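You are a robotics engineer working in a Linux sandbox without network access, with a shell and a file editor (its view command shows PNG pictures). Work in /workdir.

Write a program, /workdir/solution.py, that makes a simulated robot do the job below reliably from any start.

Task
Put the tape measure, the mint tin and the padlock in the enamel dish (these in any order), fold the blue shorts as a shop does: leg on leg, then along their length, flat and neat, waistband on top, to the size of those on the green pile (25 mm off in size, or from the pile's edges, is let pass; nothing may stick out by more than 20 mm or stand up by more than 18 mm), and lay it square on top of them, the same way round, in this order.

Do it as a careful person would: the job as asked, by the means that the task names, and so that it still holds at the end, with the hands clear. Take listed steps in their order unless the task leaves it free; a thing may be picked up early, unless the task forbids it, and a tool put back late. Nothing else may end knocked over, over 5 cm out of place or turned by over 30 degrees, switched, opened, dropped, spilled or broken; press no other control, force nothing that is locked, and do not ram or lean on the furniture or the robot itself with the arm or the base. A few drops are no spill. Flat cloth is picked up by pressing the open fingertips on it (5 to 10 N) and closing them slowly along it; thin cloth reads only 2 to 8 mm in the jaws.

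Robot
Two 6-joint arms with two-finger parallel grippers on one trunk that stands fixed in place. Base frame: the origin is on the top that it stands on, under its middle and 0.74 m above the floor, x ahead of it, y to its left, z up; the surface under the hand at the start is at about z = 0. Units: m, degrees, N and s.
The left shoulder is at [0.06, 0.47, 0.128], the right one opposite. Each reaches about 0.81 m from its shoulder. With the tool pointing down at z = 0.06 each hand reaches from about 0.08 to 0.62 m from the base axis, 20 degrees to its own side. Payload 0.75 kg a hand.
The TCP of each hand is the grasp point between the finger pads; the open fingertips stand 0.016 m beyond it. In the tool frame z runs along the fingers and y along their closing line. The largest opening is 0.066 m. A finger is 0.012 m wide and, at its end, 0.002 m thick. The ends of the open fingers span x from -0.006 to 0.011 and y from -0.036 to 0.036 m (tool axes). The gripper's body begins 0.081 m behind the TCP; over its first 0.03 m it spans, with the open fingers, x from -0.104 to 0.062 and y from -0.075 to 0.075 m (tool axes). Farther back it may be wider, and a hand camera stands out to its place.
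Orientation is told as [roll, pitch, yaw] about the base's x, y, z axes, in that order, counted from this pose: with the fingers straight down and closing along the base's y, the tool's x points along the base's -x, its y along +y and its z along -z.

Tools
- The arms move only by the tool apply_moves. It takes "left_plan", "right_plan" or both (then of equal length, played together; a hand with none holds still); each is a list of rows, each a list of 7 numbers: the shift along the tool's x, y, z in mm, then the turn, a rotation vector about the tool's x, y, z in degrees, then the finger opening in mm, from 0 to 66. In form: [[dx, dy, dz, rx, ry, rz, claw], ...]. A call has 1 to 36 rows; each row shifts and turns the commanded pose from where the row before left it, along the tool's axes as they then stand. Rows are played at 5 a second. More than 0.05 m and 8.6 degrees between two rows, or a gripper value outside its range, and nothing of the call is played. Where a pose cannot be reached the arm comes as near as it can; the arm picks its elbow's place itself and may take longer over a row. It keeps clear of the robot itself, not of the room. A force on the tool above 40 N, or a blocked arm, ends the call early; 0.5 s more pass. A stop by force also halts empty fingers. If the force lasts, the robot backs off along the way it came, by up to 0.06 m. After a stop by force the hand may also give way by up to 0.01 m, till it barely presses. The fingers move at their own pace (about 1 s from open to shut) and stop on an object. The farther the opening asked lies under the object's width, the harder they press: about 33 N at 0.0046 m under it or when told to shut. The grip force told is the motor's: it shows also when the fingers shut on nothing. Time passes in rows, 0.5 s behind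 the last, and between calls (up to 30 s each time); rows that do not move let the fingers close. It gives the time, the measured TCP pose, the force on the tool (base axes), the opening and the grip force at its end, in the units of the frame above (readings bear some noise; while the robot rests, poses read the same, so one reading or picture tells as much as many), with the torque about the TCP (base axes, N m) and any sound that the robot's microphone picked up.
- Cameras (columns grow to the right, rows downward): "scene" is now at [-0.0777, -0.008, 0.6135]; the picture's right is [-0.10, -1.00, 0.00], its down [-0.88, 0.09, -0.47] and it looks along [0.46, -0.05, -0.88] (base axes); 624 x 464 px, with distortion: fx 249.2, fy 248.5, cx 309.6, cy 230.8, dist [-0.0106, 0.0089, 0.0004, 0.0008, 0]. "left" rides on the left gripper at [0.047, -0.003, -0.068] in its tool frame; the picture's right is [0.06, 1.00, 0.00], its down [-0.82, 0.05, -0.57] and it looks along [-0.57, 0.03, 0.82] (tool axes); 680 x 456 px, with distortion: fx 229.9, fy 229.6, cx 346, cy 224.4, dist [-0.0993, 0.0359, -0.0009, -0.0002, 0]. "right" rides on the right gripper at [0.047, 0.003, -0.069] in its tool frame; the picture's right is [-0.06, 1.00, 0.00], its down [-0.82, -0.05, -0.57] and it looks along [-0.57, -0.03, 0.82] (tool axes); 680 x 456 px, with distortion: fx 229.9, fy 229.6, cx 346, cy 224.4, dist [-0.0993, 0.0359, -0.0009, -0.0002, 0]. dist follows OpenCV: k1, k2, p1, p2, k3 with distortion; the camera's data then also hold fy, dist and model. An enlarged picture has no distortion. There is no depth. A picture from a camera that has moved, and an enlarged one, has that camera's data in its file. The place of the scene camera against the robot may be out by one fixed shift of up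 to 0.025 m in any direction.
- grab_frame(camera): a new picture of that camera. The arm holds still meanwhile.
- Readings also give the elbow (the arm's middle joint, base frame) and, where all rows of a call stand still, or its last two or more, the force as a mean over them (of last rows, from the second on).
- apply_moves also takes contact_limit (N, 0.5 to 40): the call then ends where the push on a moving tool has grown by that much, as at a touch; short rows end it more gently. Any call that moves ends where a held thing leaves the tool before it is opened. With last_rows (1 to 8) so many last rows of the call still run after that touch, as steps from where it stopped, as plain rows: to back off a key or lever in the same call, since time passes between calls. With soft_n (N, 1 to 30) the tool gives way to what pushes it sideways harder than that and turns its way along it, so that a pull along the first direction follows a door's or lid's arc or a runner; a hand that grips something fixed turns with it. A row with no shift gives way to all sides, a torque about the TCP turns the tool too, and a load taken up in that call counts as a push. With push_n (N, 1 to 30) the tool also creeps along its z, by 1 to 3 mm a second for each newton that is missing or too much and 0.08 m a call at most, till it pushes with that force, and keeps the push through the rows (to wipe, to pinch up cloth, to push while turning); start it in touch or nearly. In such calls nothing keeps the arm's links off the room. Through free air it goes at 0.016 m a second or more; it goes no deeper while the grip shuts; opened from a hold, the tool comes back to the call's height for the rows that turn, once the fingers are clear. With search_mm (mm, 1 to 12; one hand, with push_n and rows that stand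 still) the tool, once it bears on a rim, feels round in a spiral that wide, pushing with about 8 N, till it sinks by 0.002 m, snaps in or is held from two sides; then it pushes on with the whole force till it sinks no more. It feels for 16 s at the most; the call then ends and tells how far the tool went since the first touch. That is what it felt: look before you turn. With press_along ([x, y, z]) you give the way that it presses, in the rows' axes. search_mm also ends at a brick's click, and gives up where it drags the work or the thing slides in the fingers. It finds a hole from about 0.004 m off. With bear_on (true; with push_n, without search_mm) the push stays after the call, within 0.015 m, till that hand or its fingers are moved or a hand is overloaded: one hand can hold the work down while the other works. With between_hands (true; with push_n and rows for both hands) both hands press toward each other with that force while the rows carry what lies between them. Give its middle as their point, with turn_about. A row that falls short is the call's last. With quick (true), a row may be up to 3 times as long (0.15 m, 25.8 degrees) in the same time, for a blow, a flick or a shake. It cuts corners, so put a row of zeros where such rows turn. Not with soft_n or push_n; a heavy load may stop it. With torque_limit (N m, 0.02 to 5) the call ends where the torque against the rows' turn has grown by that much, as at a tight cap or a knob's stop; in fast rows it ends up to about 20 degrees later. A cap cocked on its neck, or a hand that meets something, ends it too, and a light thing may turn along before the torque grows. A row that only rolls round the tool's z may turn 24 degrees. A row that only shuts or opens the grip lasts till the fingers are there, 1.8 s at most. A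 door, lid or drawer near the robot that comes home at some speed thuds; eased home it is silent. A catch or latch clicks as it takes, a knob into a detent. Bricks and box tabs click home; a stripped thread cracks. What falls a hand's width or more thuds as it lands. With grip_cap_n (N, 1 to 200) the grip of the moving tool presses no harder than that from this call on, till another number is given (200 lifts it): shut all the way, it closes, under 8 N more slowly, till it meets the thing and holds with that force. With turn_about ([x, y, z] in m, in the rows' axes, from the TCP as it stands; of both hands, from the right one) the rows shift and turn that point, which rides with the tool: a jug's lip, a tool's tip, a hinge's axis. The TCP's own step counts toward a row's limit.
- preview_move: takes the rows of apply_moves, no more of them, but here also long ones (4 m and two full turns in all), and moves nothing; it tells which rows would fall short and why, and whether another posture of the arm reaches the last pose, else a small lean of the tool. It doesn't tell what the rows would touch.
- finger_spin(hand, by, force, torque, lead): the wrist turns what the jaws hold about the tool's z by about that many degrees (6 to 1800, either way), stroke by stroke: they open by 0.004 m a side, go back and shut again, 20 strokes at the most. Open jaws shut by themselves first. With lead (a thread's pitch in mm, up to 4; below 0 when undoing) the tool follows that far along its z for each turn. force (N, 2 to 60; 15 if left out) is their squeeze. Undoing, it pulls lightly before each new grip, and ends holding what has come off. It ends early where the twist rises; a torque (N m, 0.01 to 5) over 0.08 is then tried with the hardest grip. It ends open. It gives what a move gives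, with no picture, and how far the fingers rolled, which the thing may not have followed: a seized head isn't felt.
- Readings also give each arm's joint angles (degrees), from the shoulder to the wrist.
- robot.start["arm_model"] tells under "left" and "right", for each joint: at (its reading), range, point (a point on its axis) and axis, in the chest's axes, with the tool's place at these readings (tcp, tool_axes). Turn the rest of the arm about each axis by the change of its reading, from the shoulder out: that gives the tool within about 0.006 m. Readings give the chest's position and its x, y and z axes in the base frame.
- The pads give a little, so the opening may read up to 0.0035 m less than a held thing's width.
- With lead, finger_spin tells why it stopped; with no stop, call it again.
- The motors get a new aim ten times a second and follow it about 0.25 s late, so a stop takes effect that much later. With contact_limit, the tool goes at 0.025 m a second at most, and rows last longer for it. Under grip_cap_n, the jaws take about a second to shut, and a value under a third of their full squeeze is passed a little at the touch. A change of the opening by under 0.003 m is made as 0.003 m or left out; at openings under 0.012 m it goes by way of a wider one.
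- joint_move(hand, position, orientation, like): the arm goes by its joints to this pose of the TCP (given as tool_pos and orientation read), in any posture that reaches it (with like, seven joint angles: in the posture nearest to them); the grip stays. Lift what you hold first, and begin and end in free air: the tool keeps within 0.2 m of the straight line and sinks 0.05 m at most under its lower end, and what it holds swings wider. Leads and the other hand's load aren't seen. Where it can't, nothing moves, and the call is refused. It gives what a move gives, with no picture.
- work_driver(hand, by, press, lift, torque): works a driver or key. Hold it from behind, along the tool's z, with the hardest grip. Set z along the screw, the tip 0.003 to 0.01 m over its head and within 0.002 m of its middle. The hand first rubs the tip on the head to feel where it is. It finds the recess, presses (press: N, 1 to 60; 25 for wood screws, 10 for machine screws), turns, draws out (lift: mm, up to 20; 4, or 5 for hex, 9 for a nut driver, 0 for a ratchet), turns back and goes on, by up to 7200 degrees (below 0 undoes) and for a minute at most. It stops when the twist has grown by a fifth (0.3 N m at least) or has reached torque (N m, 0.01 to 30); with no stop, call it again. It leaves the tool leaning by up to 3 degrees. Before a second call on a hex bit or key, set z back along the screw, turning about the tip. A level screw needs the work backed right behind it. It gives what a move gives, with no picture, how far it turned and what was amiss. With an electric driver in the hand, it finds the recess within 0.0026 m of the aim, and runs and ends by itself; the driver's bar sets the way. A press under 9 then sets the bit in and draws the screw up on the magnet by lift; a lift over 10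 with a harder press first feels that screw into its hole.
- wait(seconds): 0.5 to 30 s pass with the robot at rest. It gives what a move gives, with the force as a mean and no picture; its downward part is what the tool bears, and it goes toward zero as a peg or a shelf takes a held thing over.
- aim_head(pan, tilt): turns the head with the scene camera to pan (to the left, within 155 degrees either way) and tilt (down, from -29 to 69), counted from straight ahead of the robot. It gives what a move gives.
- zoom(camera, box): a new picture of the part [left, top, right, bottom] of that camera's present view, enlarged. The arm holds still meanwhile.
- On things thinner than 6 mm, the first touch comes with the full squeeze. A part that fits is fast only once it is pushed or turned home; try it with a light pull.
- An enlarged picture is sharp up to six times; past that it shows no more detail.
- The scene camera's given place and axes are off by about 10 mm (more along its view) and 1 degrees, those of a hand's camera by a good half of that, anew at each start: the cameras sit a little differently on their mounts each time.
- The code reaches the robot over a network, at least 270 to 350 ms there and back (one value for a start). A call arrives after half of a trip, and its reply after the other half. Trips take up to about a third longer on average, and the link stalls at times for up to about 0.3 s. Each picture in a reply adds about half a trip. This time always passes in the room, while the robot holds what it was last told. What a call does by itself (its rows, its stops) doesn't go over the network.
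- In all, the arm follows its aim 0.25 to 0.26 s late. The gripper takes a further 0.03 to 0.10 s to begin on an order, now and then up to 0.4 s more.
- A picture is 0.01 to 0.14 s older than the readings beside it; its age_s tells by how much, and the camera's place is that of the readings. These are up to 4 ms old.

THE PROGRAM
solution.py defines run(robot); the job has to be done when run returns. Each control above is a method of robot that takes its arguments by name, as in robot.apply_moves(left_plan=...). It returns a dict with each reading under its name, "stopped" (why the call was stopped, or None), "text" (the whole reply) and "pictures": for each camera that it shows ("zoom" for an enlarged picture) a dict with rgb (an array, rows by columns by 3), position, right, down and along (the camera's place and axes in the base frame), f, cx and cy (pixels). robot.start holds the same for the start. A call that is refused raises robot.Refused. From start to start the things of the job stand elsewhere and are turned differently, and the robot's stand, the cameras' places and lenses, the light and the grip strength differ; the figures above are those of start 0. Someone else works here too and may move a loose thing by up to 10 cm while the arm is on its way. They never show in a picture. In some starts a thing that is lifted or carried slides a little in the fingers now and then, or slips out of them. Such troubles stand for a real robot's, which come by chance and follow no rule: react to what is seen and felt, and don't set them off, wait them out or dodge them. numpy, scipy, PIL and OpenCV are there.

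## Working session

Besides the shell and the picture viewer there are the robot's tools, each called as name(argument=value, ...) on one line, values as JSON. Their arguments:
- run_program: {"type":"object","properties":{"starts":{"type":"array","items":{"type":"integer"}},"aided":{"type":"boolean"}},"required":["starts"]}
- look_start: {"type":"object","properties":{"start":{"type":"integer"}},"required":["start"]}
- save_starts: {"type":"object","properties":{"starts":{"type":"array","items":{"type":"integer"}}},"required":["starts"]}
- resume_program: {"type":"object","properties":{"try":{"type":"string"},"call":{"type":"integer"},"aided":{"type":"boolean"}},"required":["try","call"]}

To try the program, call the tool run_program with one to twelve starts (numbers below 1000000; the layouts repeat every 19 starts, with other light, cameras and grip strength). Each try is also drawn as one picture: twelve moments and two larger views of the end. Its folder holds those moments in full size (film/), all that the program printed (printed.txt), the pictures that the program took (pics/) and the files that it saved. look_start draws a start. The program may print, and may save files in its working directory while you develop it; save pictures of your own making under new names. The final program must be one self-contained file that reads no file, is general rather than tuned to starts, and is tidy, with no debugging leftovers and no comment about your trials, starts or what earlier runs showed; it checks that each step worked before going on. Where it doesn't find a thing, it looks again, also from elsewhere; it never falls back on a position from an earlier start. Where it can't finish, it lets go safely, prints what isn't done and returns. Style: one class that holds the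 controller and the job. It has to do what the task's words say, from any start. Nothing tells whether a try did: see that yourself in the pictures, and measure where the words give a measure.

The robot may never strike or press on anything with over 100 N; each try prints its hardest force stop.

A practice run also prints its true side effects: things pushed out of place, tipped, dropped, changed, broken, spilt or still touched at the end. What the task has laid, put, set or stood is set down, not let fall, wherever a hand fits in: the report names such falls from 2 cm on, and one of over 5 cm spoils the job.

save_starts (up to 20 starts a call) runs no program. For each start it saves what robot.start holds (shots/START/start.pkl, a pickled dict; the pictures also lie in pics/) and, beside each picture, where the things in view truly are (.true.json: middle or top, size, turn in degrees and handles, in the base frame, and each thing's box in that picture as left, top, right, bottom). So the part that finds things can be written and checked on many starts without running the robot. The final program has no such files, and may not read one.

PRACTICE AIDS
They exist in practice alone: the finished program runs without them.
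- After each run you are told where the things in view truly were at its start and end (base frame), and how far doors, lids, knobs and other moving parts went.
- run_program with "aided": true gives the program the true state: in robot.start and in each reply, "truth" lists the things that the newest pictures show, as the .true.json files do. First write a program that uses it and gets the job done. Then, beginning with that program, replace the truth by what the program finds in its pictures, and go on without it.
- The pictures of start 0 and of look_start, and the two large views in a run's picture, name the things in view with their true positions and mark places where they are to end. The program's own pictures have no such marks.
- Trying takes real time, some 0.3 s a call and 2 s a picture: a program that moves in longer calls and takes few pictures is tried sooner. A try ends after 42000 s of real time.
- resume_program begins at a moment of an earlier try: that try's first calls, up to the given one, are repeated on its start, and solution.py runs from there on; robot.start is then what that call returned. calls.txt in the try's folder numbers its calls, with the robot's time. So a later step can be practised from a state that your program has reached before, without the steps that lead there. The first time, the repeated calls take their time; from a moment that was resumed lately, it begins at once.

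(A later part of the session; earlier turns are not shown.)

run_program(starts=[0], aided=true)

```text
start 0: the program ran to its end; ended at 7 s after 7 calls; force stops 0; side effects: none; picture: runs/002_start0/film.png
truly, at the start (base frame, m): tape measure middle [0.599, -0.27, 0.01], turned 73.0 degrees; pocket dish top [0.31, -0.36, 0.004], turned 90.0 degrees; mint tin middle [0.535, -0.19, 0.009], turned -136.0 degrees; padlock middle [0.454, -0.405, 0.008], turned -123.0 degrees; blue shorts middle [0.348, 0.095, 0.029], its own corners (two of the hem, then the upper outer ends) [[0.425, 0.04, 0.008], [0.425, 0.157, 0.001], [0.272, 0.11, 0.002], [0.384, 0.003, 0.005]], the middle of its top edge [0.278, 0.004, 0.002], 20% lying open; folded green shorts middle [0.416, 0.495, 0.024], turned 107.0 degrees; folded green shorts middle [0.422, 0.498, 0.008], turned 105.0 degrees; enamel dish middle [0.31, -0.36, 0.013], turned 90.0 degrees
truly, at the end (base frame, m): tape measure middle [0.599, -0.27, 0.01], turned 73.0 degrees; pocket dish top [0.31, -0.36, 0.004], turned 90.0 degrees; mint tin middle [0.535, -0.19, 0.009], turned -136.0 degrees; padlock middle [0.454, -0.405, 0.008], turned -123.0 degrees; blue shorts middle [0.348, 0.095, 0.029], its own corners (two of the hem, then the upper outer ends) [[0.425, 0.04, 0.008], [0.425, 0.157, 0.001], [0.272, 0.11, 0.002], [0.384, 0.003, 0.005]], the middle of its top edge [0.278, 0.004, 0.002], 20% lying open; enamel dish middle [0.31, -0.36, 0.013], turned 90.0 degrees; folded green shorts middle [0.416, 0.495, 0.024], turned 107.0 degrees; folded green shorts middle [0.422, 0.498, 0.008], turned 105.0 degrees
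-0.2, 0.9, 0.1]
right_contact_force: [0.3, -1.0, 0.7]
right_torque: [-0.01, 0.01, 0.03]
right_grip_width: 0.066
right_grasp_force: 0.0
right_joint angles: [12.6, -11.6, 0.0, 83.6, 0.0, 109.0, 12.5]
right_elbow: [0.0581, -0.4699, 0.4339]
chest position: [0.0, 0.0001, 0.1278]
chest axes: [[1.0, 0.0, 0.0], [0.0, 1.0, 0.0], [0.0, 0.0, 1.0]]
head pan, tilt: [29.9, 54.9] dict_keys([])
taken
time: 6.5
left_tool_pos: [0.394, 0.0874, 0.1988]
left_orientation: [1.2, 0.9, -0.3]
left_contact_force: [-4.5, 4.8, -2.6]
left_torque: [0.01, -0.04, -0.02]
left_grip_width: 0.066
left_grasp_force: 0.0
left_joint angles: [48.9, 34.4, 0.0, 44.8, -0.1, 102.4, 48.5]
left_elbow: [0.2039, 0.305, 0.3418]
right_tool_pos: [0.3329, -0.409, 0.3267]
right_orientation: [-0.2, 0.9, 0.1]
right_contact_force: [0.2, 0.4, -0.4]
right_torque: [-0.04, 0.0, 0.0]
right_grip_width: 0.066
right_grasp_force: 0.0
right_joint angles: [12.6, -11.6, 0.0, 83.7, 0.0, 109.0, 12.5]
right_elbow: [0.0581, -0.4699, 0.4339]
left joints allow a turn about the tool's z of: [220.0, -120.0]
chest position: [0.0, 0.0001, 0.1278]
chest axes: [[1.0, 0.0, 0.0], [0.0, 1.0, 0.0], [0.0, 0.0, 1.0]]
head pan, tilt: [29.9, 54.9] dict_keys([]) 20.706350803375244
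[{'name': 'tape measure', 'centre': [0.599, -0.27, 0.01], 'size': [0.049, 0.046, 0.02], 'yaw': 73.0, 'tilt': 0, 'foot_top_z': [0.0, 0.02]}, {'name': 'pocket dish', 'top': [0.31, -0.36, 0.004], 'size': [0.119, 0.154], 'yaw': 90.0}, {'name': 'mint tin', 'centre': [0.535, -0.19, 0.009], 'size': [0.058, 0.036, 0.018], 'yaw': -136.0, 'tilt': 0, 'foot_top_z': [0.0, 0.018]}, {'name': 'padlock', 'centre': [0.454, -0.405, 0.008], 'size': [0.036, 0.06, 0.016], 'yaw': -123.0, 'tilt': 0, 'foot_top_z': [0.0, 0.016]}, {'name': 'blue shorts', 'centre': [0.348, 0.095, 0.029], 'corners': [[0.424, -0.017, 0.001], [0.463, 0.175, 0.001], [0.296, 0.211, 0.012], [0.236, -0.01, 0.01]], 'top_z': 0.089, 'own_corners': [[0.425, 0.04, 0.008], [0.425, 0.157, 0.001], [0.272, 0.11, 0.002], [0.384, 0.003, 0.005]], 'lies_open': 0.2, 'neck': [0.278, 0.004, 0.002]}, {'name': 'enamel dish', 'centre': [0.31, -0.36, 0.013], 'size': [0.125, 0.16, 0.025], 'yaw': 90.0, 'tilt': 0, 'foot_top_z': [0.0, 0.025]}, {'name': 'folded green shorts', 'centre': [0.416, 0.495, 0.024], 'size': [0.317, 0.278, 0.016], 'yaw': 107.0, 'tilt': 0, 'foot_top_z': [0.016, 0.032]}, {'name': 'folded green shorts', 'centre': [0.422, 0.498, 0.008], 'size': [0.317, 0.278, 0.016], 'yaw': 105.0, 'tilt': 0, 'foot_top_z': [-0.003, 0.018]}]
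```

```bash
cd /workdir; ls -R runs/002_start0; head -c 2500 runs/002_start0/printed.txt; cat runs/002_start0/calls.txt
```

```text
runs/002_start0:
calls.txt
film
film.png
pics
printed.txt
solution.py

runs/002_start0/film:
00_0s.png
01_0s.png
02_0s.png
03_3s.png
04_3s.png
05_3s.png
06_3s.png
07_3s.png
08_3s.png
09_7s.png
10_7s.png
11_7s.png

runs/002_start0/pics:
000_left.json
000_left.png
000_right.json
000_right.png
000_scene.json
000_scene.png
001_zoom.json
001_zoom.png
002_zoom.json
002_zoom.png
003_zoom.json
003_zoom.png
005_scene.json
005_scene.png
007_zoom.json
007_zoom.png
/workdir/runs/002_start0 ['.link', 'solution.py', 'printed.txt', 'pics']
['Refused', 'start']
5.06 times; it has an f, cx and cy of its own 2.4342496395111084
{'zoom': {'position': array([-0.0777, -0.0081,  0.6135]), 'right': array([-0.0973, -0.9953,  0.    ]), 'down': array([-0.8807,  0.0861, -0.4659]), 'along': array([ 0.4637, -0.0453, -0.8848]), 'f': 1260.9, 'cx': 589.4, 'cy': 386.0, 'age_s': 0.041, 'rgb': (458, 624, 3)}}
[{'name': 'tape measure', 'centre': [0.599, -0.27, 0.01], 'size': [0.049, 0.046, 0.02], 'yaw': 73.0, 'tilt': 0, 'foot_top_z': [0.0, 0.02]}, {'name': 'pocket dish', 'top': [0.31, -0.36, 0.004], 'size': [0.119, 0.154], 'yaw': 90.0}, {'name': 'mint tin', 'centre': [0.535, -0.19, 0.009], 'size': [0.058, 0.036, 0.018], 'yaw': -136.0, 'tilt': 0, 'foot_top_z': [0.0, 0.018]}, {'name': 'padlock', 'centre': [0.454, -0.405, 0.008], 'size': [0.036, 0.06, 0.016], 'yaw': -123.0, 'tilt': 0, 'foot_top_z': [0.0, 0.016]}, {'name': 'blue shorts', 'centre': [0.348, 0.095, 0.029], 'corners': [[0.424, -0.017, 0.001], [0.463, 0.175, 0.001], [0.296, 0.211, 0.012], [0.236, -0.01, 0.01]], 'top_z': 0.089, 'own_corners': [[0.425, 0.04, 0.008], [0.425, 0.157, 0.001], [0.272, 0.11, 0.002], [0.384, 0.003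, 0.005]], 'lies_open': 0.2, 'neck': [0.278, 0.004, 0.002]}, {'name': 'folded green shorts', 'centre': [0.416, 0.495, 0.024], 'size': [0.317, 0.278, 0.016], 'yaw': 107.0, 'tilt': 0, 'foot_top_z': [0.016, 0.032]}, {'name': 'folded green shorts', 'centre': [0.422, 0.498, 0.008], 'size': [0.317, 0.278, 0.016], 'yaw': 105.0, 'tilt': 0, 'foot_top_z': [-0.003, 0.018]}, {'name': 'enamel dish', 'centre': [0.31, -0.36, 0.013], 'size': [0.125, 0.16, 0.025], 'yaw': 90.0, 'tilt': 0, 'foot_top_z': [0.0, 0.025]}]
time: 3.0
left_tool_pos: [0.3941, 0.4697, 0.2028]
left_orientation: [0.2, 1.0, -0.1]
left_contact_force: [-1.6, -1.1, 0.4]
left_torque: [0.04, -0.08, 0.03]
left_grip_width: 0.066
left_grasp_force: 0.0
left_joint angles: [0.2, -3.8, 0.0, 99.4, -0.2, 85.5, 0.0]
left_elbow: [0.099, 0.4702, 0.4311]
right_tool_pos: [0.333, -0.409, 0.3267]
right_orientation: [-0.2, 0.9, 0.1]
right_contact_force: [0.3, -1.0, 0.7]
right_torque: [-0.01, 0.01, 0.03]
right_grip_width: 0.066
right_grasp_force: 0.0
right_joint angles: [12.6, -11.6, 0.0, 83.6, 0.0, 109.0, 12.5]
right_elbow: [0.0581, -0.4699, 0.4339]
chest position: [0.0, 0.0001, 0.1278]
chest axes: [[1.0, 0.0, 0.0], [0.0, 1.0, 0.0], [0.0, 0.0, 1.0]]
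head pan, tilt: [29.9, 54.9] dict_keys([])
taken
time: 6.5
left_tool_pos: [0.394, 0.0871 0.2 s zoom
2 0.7 s zoom
3 1.1 s zoom
4 3.0 s aim_head
5 3.4 s grab_frame
6 6.5 s apply_moves
7 6.8 s zoom
```

View /workdir/runs/002_start0/film.png

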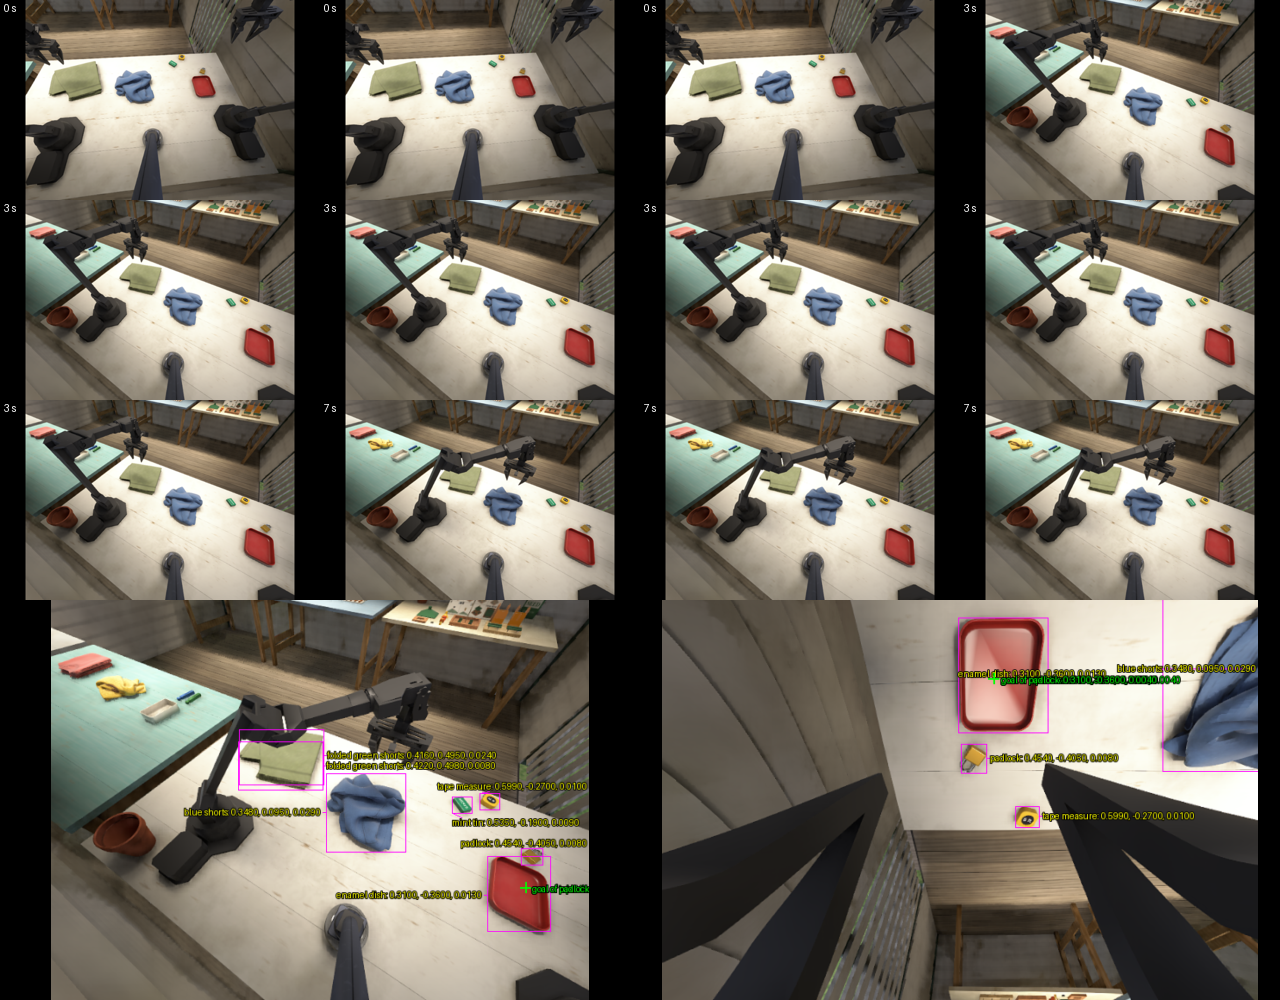

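```bash
cd /workdir; cat > mont.py <<'EOF'
import sys,cv2,numpy as np
def mont(files,out,cols=3,w=624):
    ims=[]
    for f in files:
        im=cv2.imread(f) if isinstance(f,str) else f
        s=w/im.shape[1]
        im=cv2.resize(im,(w,int(im.shape[0]*s)),interpolation=cv2.INTER_AREA if s<1 else cv2.INTER_CUBIC)
        if isinstance(f,str): cv2.putText(im,'/'.join(f.replace('/pics','').split('/')[-2:])[:-4],(4,14),0,0.45,(0,0,255),1)
        ims.append(im)
    h=max(i.shape[0] for i in ims)
    ims=[cv2.copyMakeBorder(i,0,h-i.shape[0],0,0,0) for i in ims]
    while len(ims)%cols: ims.append(ims[0]*0)
    cv2.imwrite(out,np.vstack([np.hstack(ims[i:i+cols]) for i in range(0,len(ims),cols)]))
if __name__=='__main__':
    mont(sys.argv[4:],sys.argv[1],int(sys.argv[2]),int(sys.argv[3]))
EOF
python3 mont.py v/a.png 2 700 runs/002_start0/pics/*zoom.png
```

```text
(no output)
```

View /workdir/v/a.png

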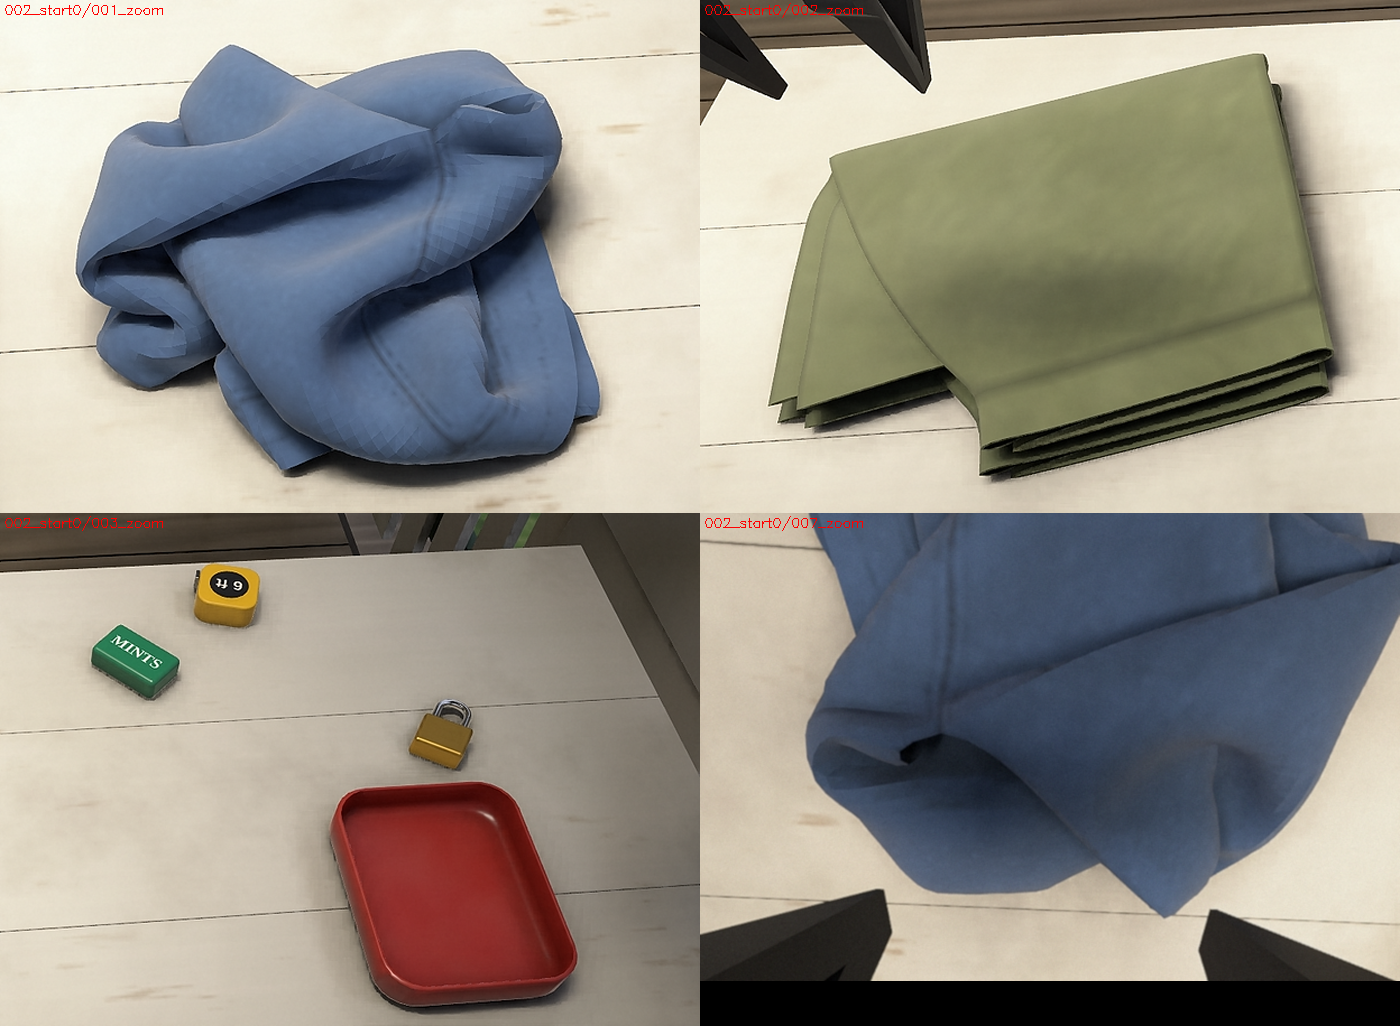

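```bash
cd /workdir; cat > lib0.py <<'EOF'
import numpy as np, time, cv2, json, pickle
from scipy.spatial.transform import Rotation as Rot
R0=np.diag([-1.,1.,-1.])
HANDS=('left','right')
SH={'left':np.array([.06,.47,.128]),'right':np.array([.06,-.47,.128])}
np.set_printoptions(precision=4,suppress=True,linewidth=200)
def unit(v):
    v=np.asarray(v,float); return v/np.linalg.norm(v)
def frame(z,y):
    z=unit(z); y=np.asarray(y,float); y=unit(y-z*(y@z)); return np.column_stack([np.cross(y,z),y,z])
def down(yaw,tilt=0,toward=0):
    """fingers down, turned by yaw; then leaned by tilt so that the tips point toward the azimuth"""
    a=np.radians(toward)
    return Rot.from_rotvec(np.radians(tilt)*np.array([np.sin(a),-np.cos(a),0])).as_matrix()@Rot.from_euler('z',yaw,degrees=True).as_matrix()@R0
class Base:
    def __init__(s,robot):
        s.robot=robot; s.r=robot.start; s.t0=time.time()
        if 'left_tool_pos' not in s.r: s.r=robot.wait(seconds=0.5)
        s.cmd={h:s.pose(h) for h in HANDS}
        s.claw={h:(s.r[h+'_grip_width']*1000 if s.r[h+'_grasp_force']<3 else 0) for h in HANDS}
    def pose(s,h):
        return np.array(s.r[h+'_tool_pos']),Rot.from_euler('xyz',s.r[h+'_orientation'],degrees=True).as_matrix()@R0
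    def log(s,tag,hands=HANDS):
        for h in hands:
            p,R=s.pose(h); c,C=s.cmd[h]
            print(f"[{s.r['time']:.1f}|{time.time()-s.t0:.0f}] {tag} {h} p={p} err={np.round((p-c)*1000,1)} rerr={np.round(Rot.from_matrix(R@C.T).as_rotvec(degrees=True),1)} F={s.r[h+'_contact_force']} w={s.r[h+'_grip_width']} g={s.r[h+'_grasp_force']} stop={s.r['stopped']}",flush=True)
    def rows(s,h,poses):
        p,R=s.cmd[h]; out=[]
        for q,Q,c in poses:
            out.append([*(R.T@(q-p)*1000),*Rot.from_matrix(R.T@Q).as_rotvec(degrees=True),float(np.clip(c,0,66))]); p,R=q,Q
        return [[float(x) for x in r] for r in out]
    def play(s,paths,tag='',**kw):
        n=len(next(iter(paths.values())))
        for i in range(0,n,36):
            plans={h+'_plan':s.rows(h,P[i:i+36]) for h,P in paths.items()}
            s.r=s.robot.apply_moves(**plans,**kw)
            for h,P in paths.items():
                q,Q,c=P[i:i+36][-1]; s.cmd[h]=(q,Q); s.claw[h]=c
            s.log(tag,list(paths))
            if s.r['stopped'] or 'push_n' in kw:
                for h in paths: s.cmd[h]=s.pose(h)
                if s.r['stopped']: return False
        return True
    def go(s,*legs,speed=.15,turn=35,tag='',hold=0,**kw):
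        """legs: dicts hand->(p,R,claw), None keeps"""
        hands=[h for h in HANDS if any(h in l for l in legs)]
        cur={h:(*s.cmd[h],s.claw[h]) for h in hands}; paths={h:[] for h in hands}
        for l in legs:
            nxt={h:tuple(c if v is None else (np.asarray(v,float)) for c,v in zip(cur[h],l.get(h,(None,)*3))) for h in hands}
            rv={h:Rot.from_matrix(nxt[h][1]@cur[h][1].T).as_rotvec() for h in hands}
            n=max(l.get('n',1),*[int(np.ceil(max(np.linalg.norm(nxt[h][0]-cur[h][0])/(l.get('speed',speed)*.2),np.degrees(np.linalg.norm(rv[h]))/(turn*.2))-1e-6)) for h in hands])
            for h in hands:
                for k in range(1,n+1):
                    t=k/n
                    paths[h].append((cur[h][0]+t*(nxt[h][0]-cur[h][0]),Rot.from_rotvec(t*rv[h]).as_matrix()@cur[h][1],float(cur[h][2]+t*(nxt[h][2]-cur[h][2]))))
            cur=nxt
        for h in hands: paths[h]+=[paths[h][-1]]*hold
        return s.play(paths,tag,**kw)
    def mv(s,h,p=None,R=None,c=None,n=1,**kw):
        return s.go({h:(p,R,c),'n':n},**kw)
    def pic(s,cam='scene',box=None):
        r=s.robot.zoom(camera=cam,box=[int(b) for b in box]) if box is not None else s.robot.grab_frame(camera=cam)
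        s.truth={t['name']:t for t in r.get('truth',[])[::-1]}
        t=s.truth.get('blue shorts')
        if t: print('   truth',{k:t[k] for k in ('own_corners','neck','lies_open','top_z')},flush=True)
        return next(iter(r['pictures'].values()))
EOF
cat > solution.py <<'EOF'
import sys; sys.path.insert(0,'/workdir')
from lib0 import *
def run(robot):
    b=Base(robot)
    b.mv('left',[.28,.115,.10],down(-45),40,tag='above')
    for i in range(2): b.mv('left',tag='still')
    b.mv('left',[.28,.115,.06],tag='down')
    b.mv('left',[.28,.115,.10],tag='up')
    b.mv('left',[.28,.115,.06],tag='down')
    b.pic('left')
    b.mv('left',[.277,.113,.0],c=30,tag='touch',contact_limit=6)
    print(b.r['text'])
    b.mv('left',tag='still')
    b.pic('left')
    b.mv('left',c=0,n=8,push_n=6,hold=2,tag='pinch')
    print(b.r['text'])
    b.pic('left')
    b.mv('left',[.28,.115,.15],down(-45),tag='lift')
    b.pic('left');b.pic()
    b.mv('left',[.33,.1,.45],down(-45,45,-45),tag='lift')
    b.pic()
    b.mv('left',[.36,.05,.68],down(-50,90,-50),tag='lift')
    robot.aim_head(pan=0,tilt=35)
    b.pic();b.pic('left')
EOF
```

```text
(no output)
```

run_program(starts=[0], aided=true)

```text
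start 0: the program ran to its end; ended at 30 s after 21 calls; force stops 0; side effects: line shorts is still touched; picture: runs/003_start0/film.png
truly, at the start (base frame, m): tape measure middle [0.599, -0.27, 0.01], turned 73.0 degrees; pocket dish top [0.31, -0.36, 0.004], turned 90.0 degrees; mint tin middle [0.535, -0.19, 0.009], turned -136.0 degrees; padlock middle [0.454, -0.405, 0.008], turned -123.0 degrees; blue shorts middle [0.348, 0.095, 0.029], its own corners (two of the hem, then the upper outer ends) [[0.425, 0.04, 0.008], [0.425, 0.157, 0.001], [0.272, 0.11, 0.002], [0.384, 0.003, 0.005]], the middle of its top edge [0.278, 0.004, 0.002], 20% lying open; folded green shorts middle [0.416, 0.495, 0.024], turned 107.0 degrees; folded green shorts middle [0.422, 0.498, 0.008], turned 105.0 degrees; enamel dish middle [0.31, -0.36, 0.013], turned 90.0 degrees
truly, at the end (base frame, m): tape measure middle [0.599, -0.27, 0.01], turned 73.0 degrees; pocket dish top [0.31, -0.36, 0.004], turned 90.0 degrees; mint tin middle [0.535, -0.19, 0.009], turned -136.0 degrees; padlock middle [0.454, -0.405, 0.008], turned -123.0 degrees; blue shorts middle [0.372, 0.038, 0.404], its own corners (two of the hem, then the upper outer ends) [[0.371, -0.043, 0.162], [0.449, 0.067, 0.229], [0.302, 0.104, 0.421], [0.32, 0.024, 0.313]], the middle of its top edge [0.299, -0.015, 0.435], 14% lying open; enamel dish middle [0.31, -0.36, 0.013], turned 90.0 degrees
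2889 0.1119 0.032 ] err=[ 3.7 -4.2 -3.1] rerr=[-1.3 -1.  -0.1] F=[-0.1, 0.5, 7.1] w=0.0033 g=33.0 stop=None
time: 19.2
left_tool_pos: [0.2889, 0.1119, 0.032]
left_orientation: [0.7, -2.5, -44.8]
left_contact_force: [-0.1, 0.5, 7.1]
left_mean force: [0.42, 0.27, 5.47]
left_torque: [0.06, 0.03, 0.01]
left_grip_width: 0.0033
left_grasp_force: 33.0
left_joint angles: [58.0, 20.6, 0.0, 100.9, -1.5, 56.3, 13.9]
left_elbow: [0.1452, 0.3332, 0.3881]
right_tool_pos: [0.3332, -0.4091, 0.3269]
right_orientation: [-0.1, 0.9, 0.1]
right_contact_force: [0.1, 0.3, -0.5]
right_mean force: [0.08, 0.01, 0.03]
right_torque: [-0.01, 0.04, 0.0]
right_grip_width: 0.066
right_grasp_force: 0.0
right_joint angles: [12.5, -11.6, 0.0, 83.6, 0.1, 108.9, 12.4]
right_elbow: [0.0581, -0.4699, 0.4339]
left joints allow a turn about the tool's z of: [190.0, -160.0]
chest position: [0.0, 0.0001, 0.1278]
chest axes: [[1.0, 0.0, 0.0001], [0.0, 1.0, 0.0], [-0.0001, 0.0, 1.0]]
head pan, tilt: [-5.6, 62.2]
   truth {'own_corners': [[0.425, 0.04, 0.008], [0.425, 0.157, 0.001], [0.272, 0.109, 0.001], [0.384, 0.003, 0.005]], 'neck': [0.277, 0.004, 0.002], 'lies_open': 0.19, 'top_z': 0.084}
[21.3|376] lift left p=[0.28   0.1192 0.13  ] err=[  0.    4.2 -20. ] rerr=[2.3 1.1 0.5] F=[0.4, -0.9, -3.1] w=0.0033 g=33.5 stop=None
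   truth {'own_corners': [[0.418, 0.042, 0.007], [0.424, 0.158, 0.001], [0.249, 0.135, 0.002], [0.362, 0.003, 0.006]], 'neck': [0.244, 0.036, 0.002], 'lies_open': 0.2, 'top_z': 0.126}
   truth {'own_corners': [[0.418, 0.042, 0.007], [0.424, 0.158, 0.001], [0.249, 0.135, 0.002], [0.362, 0.003, 0.006]], 'neck': [0.244, 0.036, 0.002], 'lies_open': 0.2, 'top_z': 0.126}
[25.3|449] lift left p=[0.3284 0.0971 0.434 ] err=[ -1.6  -2.9 -16. ] rerr=[ 1.7  1.9 -0.2] F=[-2.4, 2.5, -5.8] w=0.0033 g=32.9 stop=None
   truth {'own_corners': [[0.34, 0.001, 0.002], [0.425, 0.099, 0.071], [0.273, 0.15, 0.269], [0.295, 0.072, 0.154]], 'neck': [0.283, 0.045, 0.269], 'lies_open': 0.13, 'top_z': 0.439}
[27.7|497] lift left p=[0.3535 0.0606 0.5825] err=[ -6.5  10.6 -97.5] rerr=[13.3 12.5  1.6] F=[-1.3, 1.7, -3.7] w=0.003 g=32.9 stop=None
   truth {'own_corners': [[0.378, -0.043, 0.161], [0.449, 0.071, 0.229], [0.302, 0.103, 0.42], [0.322, 0.022, 0.312]], 'neck': [0.301, -0.017, 0.435], 'lies_open': 0.14, 'top_z': 0.598}
   truth {'own_corners': [[0.369, -0.04, 0.161], [0.448, 0.069, 0.229], [0.302, 0.106, 0.421], [0.319, 0.025, 0.313]], 'neck': [0.298, -0.014, 0.435], 'lies_open': 0.13, 'top_z': 0.598}
```

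```bash
cd /workdir; grep -v '^right_\|^chest\|^head' runs/003_start0/printed.txt | head -30; python3 mont.py v/a.png 3 600 $(ls runs/003_start0/pics/*.png | tail -n +4)
```

```text
[3.8|11] above left p=[0.2821 0.1202 0.0963] err=[ 2.1  5.2 -3.7] rerr=[ 1.  -0.4  0.5] F=[-1.9, 3.4, 0.7] w=0.0389 g=0.1 stop=None
[4.8|13] still left p=[0.2821 0.12   0.0964] err=[ 2.1  5.  -3.6] rerr=[ 1.  -0.4  0.5] F=[-2.2, 3.3, -0.7] w=0.0389 g=0.2 stop=None
[5.9|16] still left p=[0.2822 0.1198 0.0964] err=[ 2.2  4.8 -3.6] rerr=[ 1.  -0.4  0.4] F=[-2.0, 3.1, 0.6] w=0.0389 g=0.1 stop=None
[7.2|29] down left p=[0.284  0.117  0.0616] err=[4.  2.  1.6] rerr=[ 0.4 -0.8  0.3] F=[-0.7, -1.1, 1.3] w=0.0389 g=0.0 stop=None
[8.4|62] up left p=[0.2817 0.1212 0.0871] err=[  1.7   6.2 -12.9] rerr=[2.  0.1 0.4] F=[0.3, 0.2, -1.3] w=0.0389 g=0.1 stop=None
[9.6|81] down left p=[0.2838 0.1176 0.0616] err=[3.8 2.6 1.6] rerr=[ 0.4 -0.8  0.3] F=[0.6, -0.8, 1.4] w=0.0389 g=0.2 stop=None
   truth {'own_corners': [[0.425, 0.04, 0.008], [0.425, 0.157, 0.001], [0.272, 0.11, 0.001], [0.384, 0.003, 0.005]], 'neck': [0.278, 0.004, 0.002], 'lies_open': 0.2, 'top_z': 0.088}
[12.6|161] touch left p=[0.2852 0.1161 0.0351] err=[ 8.2  3.1 35.1] rerr=[ 0.  -1.3  0.3] F=[-0.3, 0.1, 4.4] w=0.0337 g=0.2 stop=stopped in row 2 (left hand): the force on the tool changed by as much as was asked; the commanded pose now lies on the row's line, as far along as the tool got
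time: 12.6
left_tool_pos: [0.2852, 0.1161, 0.0351]
left_orientation: [0.9, -0.9, -44.7]
left_contact_force: [-0.3, 0.1, 4.4]
left_torque: [0.0, -0.11, 0.04]
left_grip_width: 0.0337
left_grasp_force: 0.2
left_joint angles: [58.0, 20.3, 0.0, 100.6, -1.2, 58.5, 13.9]
left_elbow: [0.145, 0.3338, 0.3889]
left joints allow a turn about the tool's z of: [190.0, -160.0]
stopped in row 2 (left hand): the force on the tool changed by as much as was asked; the commanded pose now lies on the row's line, as far along as the tool got
[14.3|199] still left p=[0.2857 0.1165 0.0357] err=[0.5 0.4 0.6] rerr=[ 0.1  0.  -0.1] F=[-0.5, 0.8, 2.3] w=0.03 g=0.1 stop=None
   truth {'own_corners': [[0.425, 0.04, 0.008], [0.425, 0.157, 0.001], [0.272, 0.109, 0.001], [0.384, 0.003, 0.005]], 'neck': [0.277, 0.003, 0.002], 'lies_open': 0.2, 'top_z': 0.084}
[19.2|327] pinch left p=[0.2889 0.1119 0.032 ] err=[ 3.7 -4.2 -3.1] rerr=[-1.3 -1.  -0.1] F=[-0.1, 0.5, 7.1] w=0.0033 g=33.0 stop=None
time: 19.2
left_tool_pos: [0.2889, 0.1119, 0.032]
left_orientation: [0.7, -2.5, -44.8]
left_contact_force: [-0.1, 0.5, 7.1]
left_mean force: [0.42, 0.27, 5.47]
left_torque: [0.06, 0.03, 0.01]
left_grip_width: 0.0033
left_grasp_force: 33.0
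```

View /workdir/v/a.png

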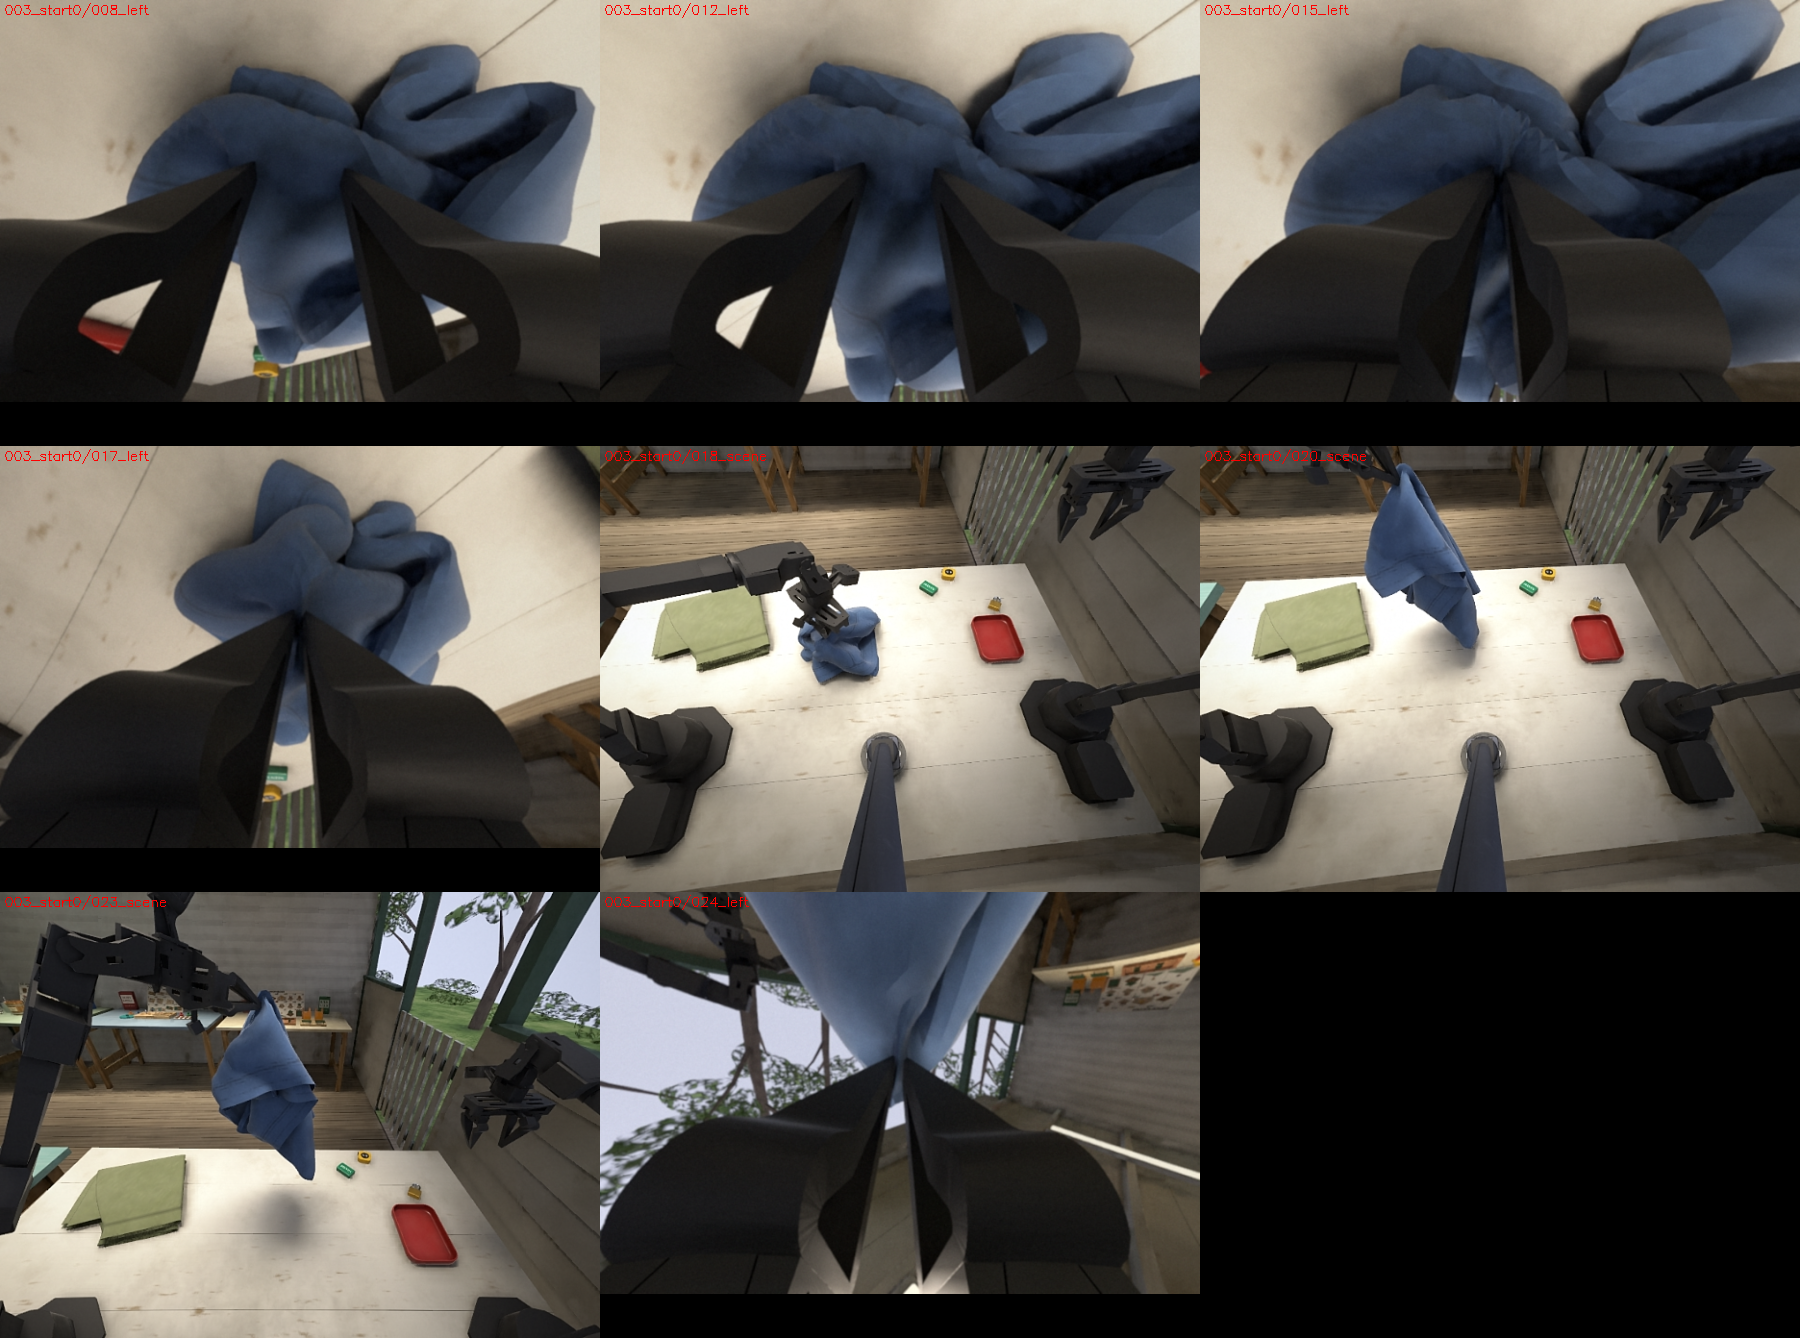

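```bash
cd /workdir; which gcc g++ cc clang tcc rustc go as ld; pip list 2>/dev/null; lscpu | grep -i 'model name\|flags' | cut -c1-900
cat >> lib0.py <<'EOF'
def cam_axes(P): return np.array([P['right'],P['down'],P['along']],float)
def K(P): return np.array([[P['f'],0,P['cx']],[0,P.get('fy',P['f']),P['cy']],[0,0,1.]])
def project(P,X):
    c=(np.asarray(X,float).reshape(-1,3)-P['position'])@cam_axes(P).T
    x,y=c[:,0]/c[:,2],c[:,1]/c[:,2]
    k1,k2,p1,p2,k3=P.get('dist',np.zeros(5)); r2=x*x+y*y; g=1+k1*r2+k2*r2*r2+k3*r2**3
    return np.stack([(x*g+2*p1*x*y+p2*(r2+2*x*x))*P['f']+P['cx'],(y*g+p1*(r2+2*y*y)+2*p2*x*y)*P.get('fy',P['f'])+P['cy']],1)
def rays(P,px):
    n=cv2.undistortPoints(np.asarray(px,float).reshape(-1,1,2),K(P),np.array(P.get('dist',np.zeros(5)),float)).reshape(-1,2)
    return np.c_[n,np.ones(len(n))]@cam_axes(P)
def onplane(P,px,z=0):
    d=rays(P,px); return P['position']+d*((z-P['position'][2])/d[:,2])[:,None]
def load(f):
    P=json.load(open(f[:-4]+'.json')); P={k:(np.array(v) if isinstance(v,list) else v) for k,v in P.items()}
    P['rgb']=cv2.imread(f)[...,::-1].copy(); return P
EOF
python3 -c "
from lib0 import *
for s in range(20):
    P=pickle.load(open(f'shots/{s}/start.pkl','rb'))['pictures']['scene']
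    out=[]
    for t in json.load(open(f'shots/{s}/pics/000_scene.true.json'))['things']:
        if t['name'] in('tape measure','mint tin','padlock'):
            b=t['box']; X=onplane(P,[(b[0]+b[2])/2,(b[1]+b[3])/2],t['centre'][2])[0]
            out.append(np.round((X-t['centre'])[:2]*1000))
    print(s,*out)
"
```

```text
0 [ 1. 12.] [ 5. 15.] [-4. 20.]
1 [ 34. -16.] [33. -7.] [14. -9.]
2 [ 22. -31.] [ 16. -16.] [ 25. -24.]
3 [-10.  26.] [-15.  25.] [-11.  35.]
4 [ 45. -10.] [29. -5.] [ 38. -17.]
5 [ 29. -29.] [ 28. -23.] [ 30. -17.]
6 [16. -5.] [14. -3.] [18. -1.]
7 [ -8. -13.] [ -1. -13.] [ -6. -16.]
8 [ 26. -22.] [ 27. -19.] [ 35. -15.]
9 [ 5. 11.] [ 5. 12.] [7. 8.]
10 [ 23. -16.] [25. -8.] [ 33. -18.]
11 [ 42. -27.] [ 31. -23.] [ 50. -52.]
12 [ 32. -29.] [ 31. -23.] [ 27. -24.]
13 [  5. -10.] [  0. -14.] [11. -7.]
14 [ 24. -10.] [24. -5.] [30. -6.]
15 [30. -7.] [37.  1.] [22.  5.]
16 [38. -9.] [29. -2.] [ 38. -11.]
17 [27. -9.] [22. -7.] [23.  1.]
18 [17. 11.] [17. 14.] [22. 14.]
19 [-10.  -9.] [-9. -5.] [-22.  -7.]which: no gcc in (/usr/local/sbin:/usr/local/bin:/usr/sbin:/usr/bin:/sbin:/bin)
which: no g++ in (/usr/local/sbin:/usr/local/bin:/usr/sbin:/usr/bin:/sbin:/bin)
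which: no cc in (/usr/local/sbin:/usr/local/bin:/usr/sbin:/usr/bin:/sbin:/bin)
which: no clang in (/usr/local/sbin:/usr/local/bin:/usr/sbin:/usr/bin:/sbin:/bin)
which: no tcc in (/usr/local/sbin:/usr/local/bin:/usr/sbin:/usr/bin:/sbin:/bin)
which: no rustc in (/usr/local/sbin:/usr/local/bin:/usr/sbin:/usr/bin:/sbin:/bin)
which: no go in (/usr/local/sbin:/usr/local/bin:/usr/sbin:/usr/bin:/sbin:/bin)
which: no as in (/usr/local/sbin:/usr/local/bin:/usr/sbin:/usr/bin:/sbin:/bin)
which: no ld in (/usr/local/sbin:/usr/local/bin:/usr/sbin:/usr/bin:/sbin:/bin)
bash: lscpu: command not found
```

```bash
cd /workdir; cat > solution.py <<'EOF'
import sys; sys.path.insert(0,'/workdir')
from lib0 import *
def run(robot):
    print('T0',time.time())
    b=Base(robot)
    T={t['name']:t for t in robot.start['truth']}
    c=np.array(T['blue shorts']['centre'])
    robot.aim_head(pan=0,tilt=60)
    b.go({'left':([.3,.5,.25],down(0),66),'right':([c[0]-.04,c[1]-.2,.07],down(70,20,70),66)},speed=.22)
    S=b.pic()
    def z(X,r):
        u=project(S,X)[0]; return b.pic('scene',[u[0]-r,u[1]-r*.75,u[0]+r,u[1]+r*.75])
    b.pic('right'); z(b.pose('right')[0],52)
    b.mv('right',[.45,-.15,.06],down(40),0)
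    z(b.pose('right')[0],52); b.pic('right')
    b.go({'left':([c[0]-.17,c[1]+.09,.06],down(-40,15,-40),66),'right':([.3,-.45,.25],down(0),66)},speed=.22)
    b.pic('left'); z(c,75)
    print('T1',time.time())
EOF
```

```text
(no output)
```

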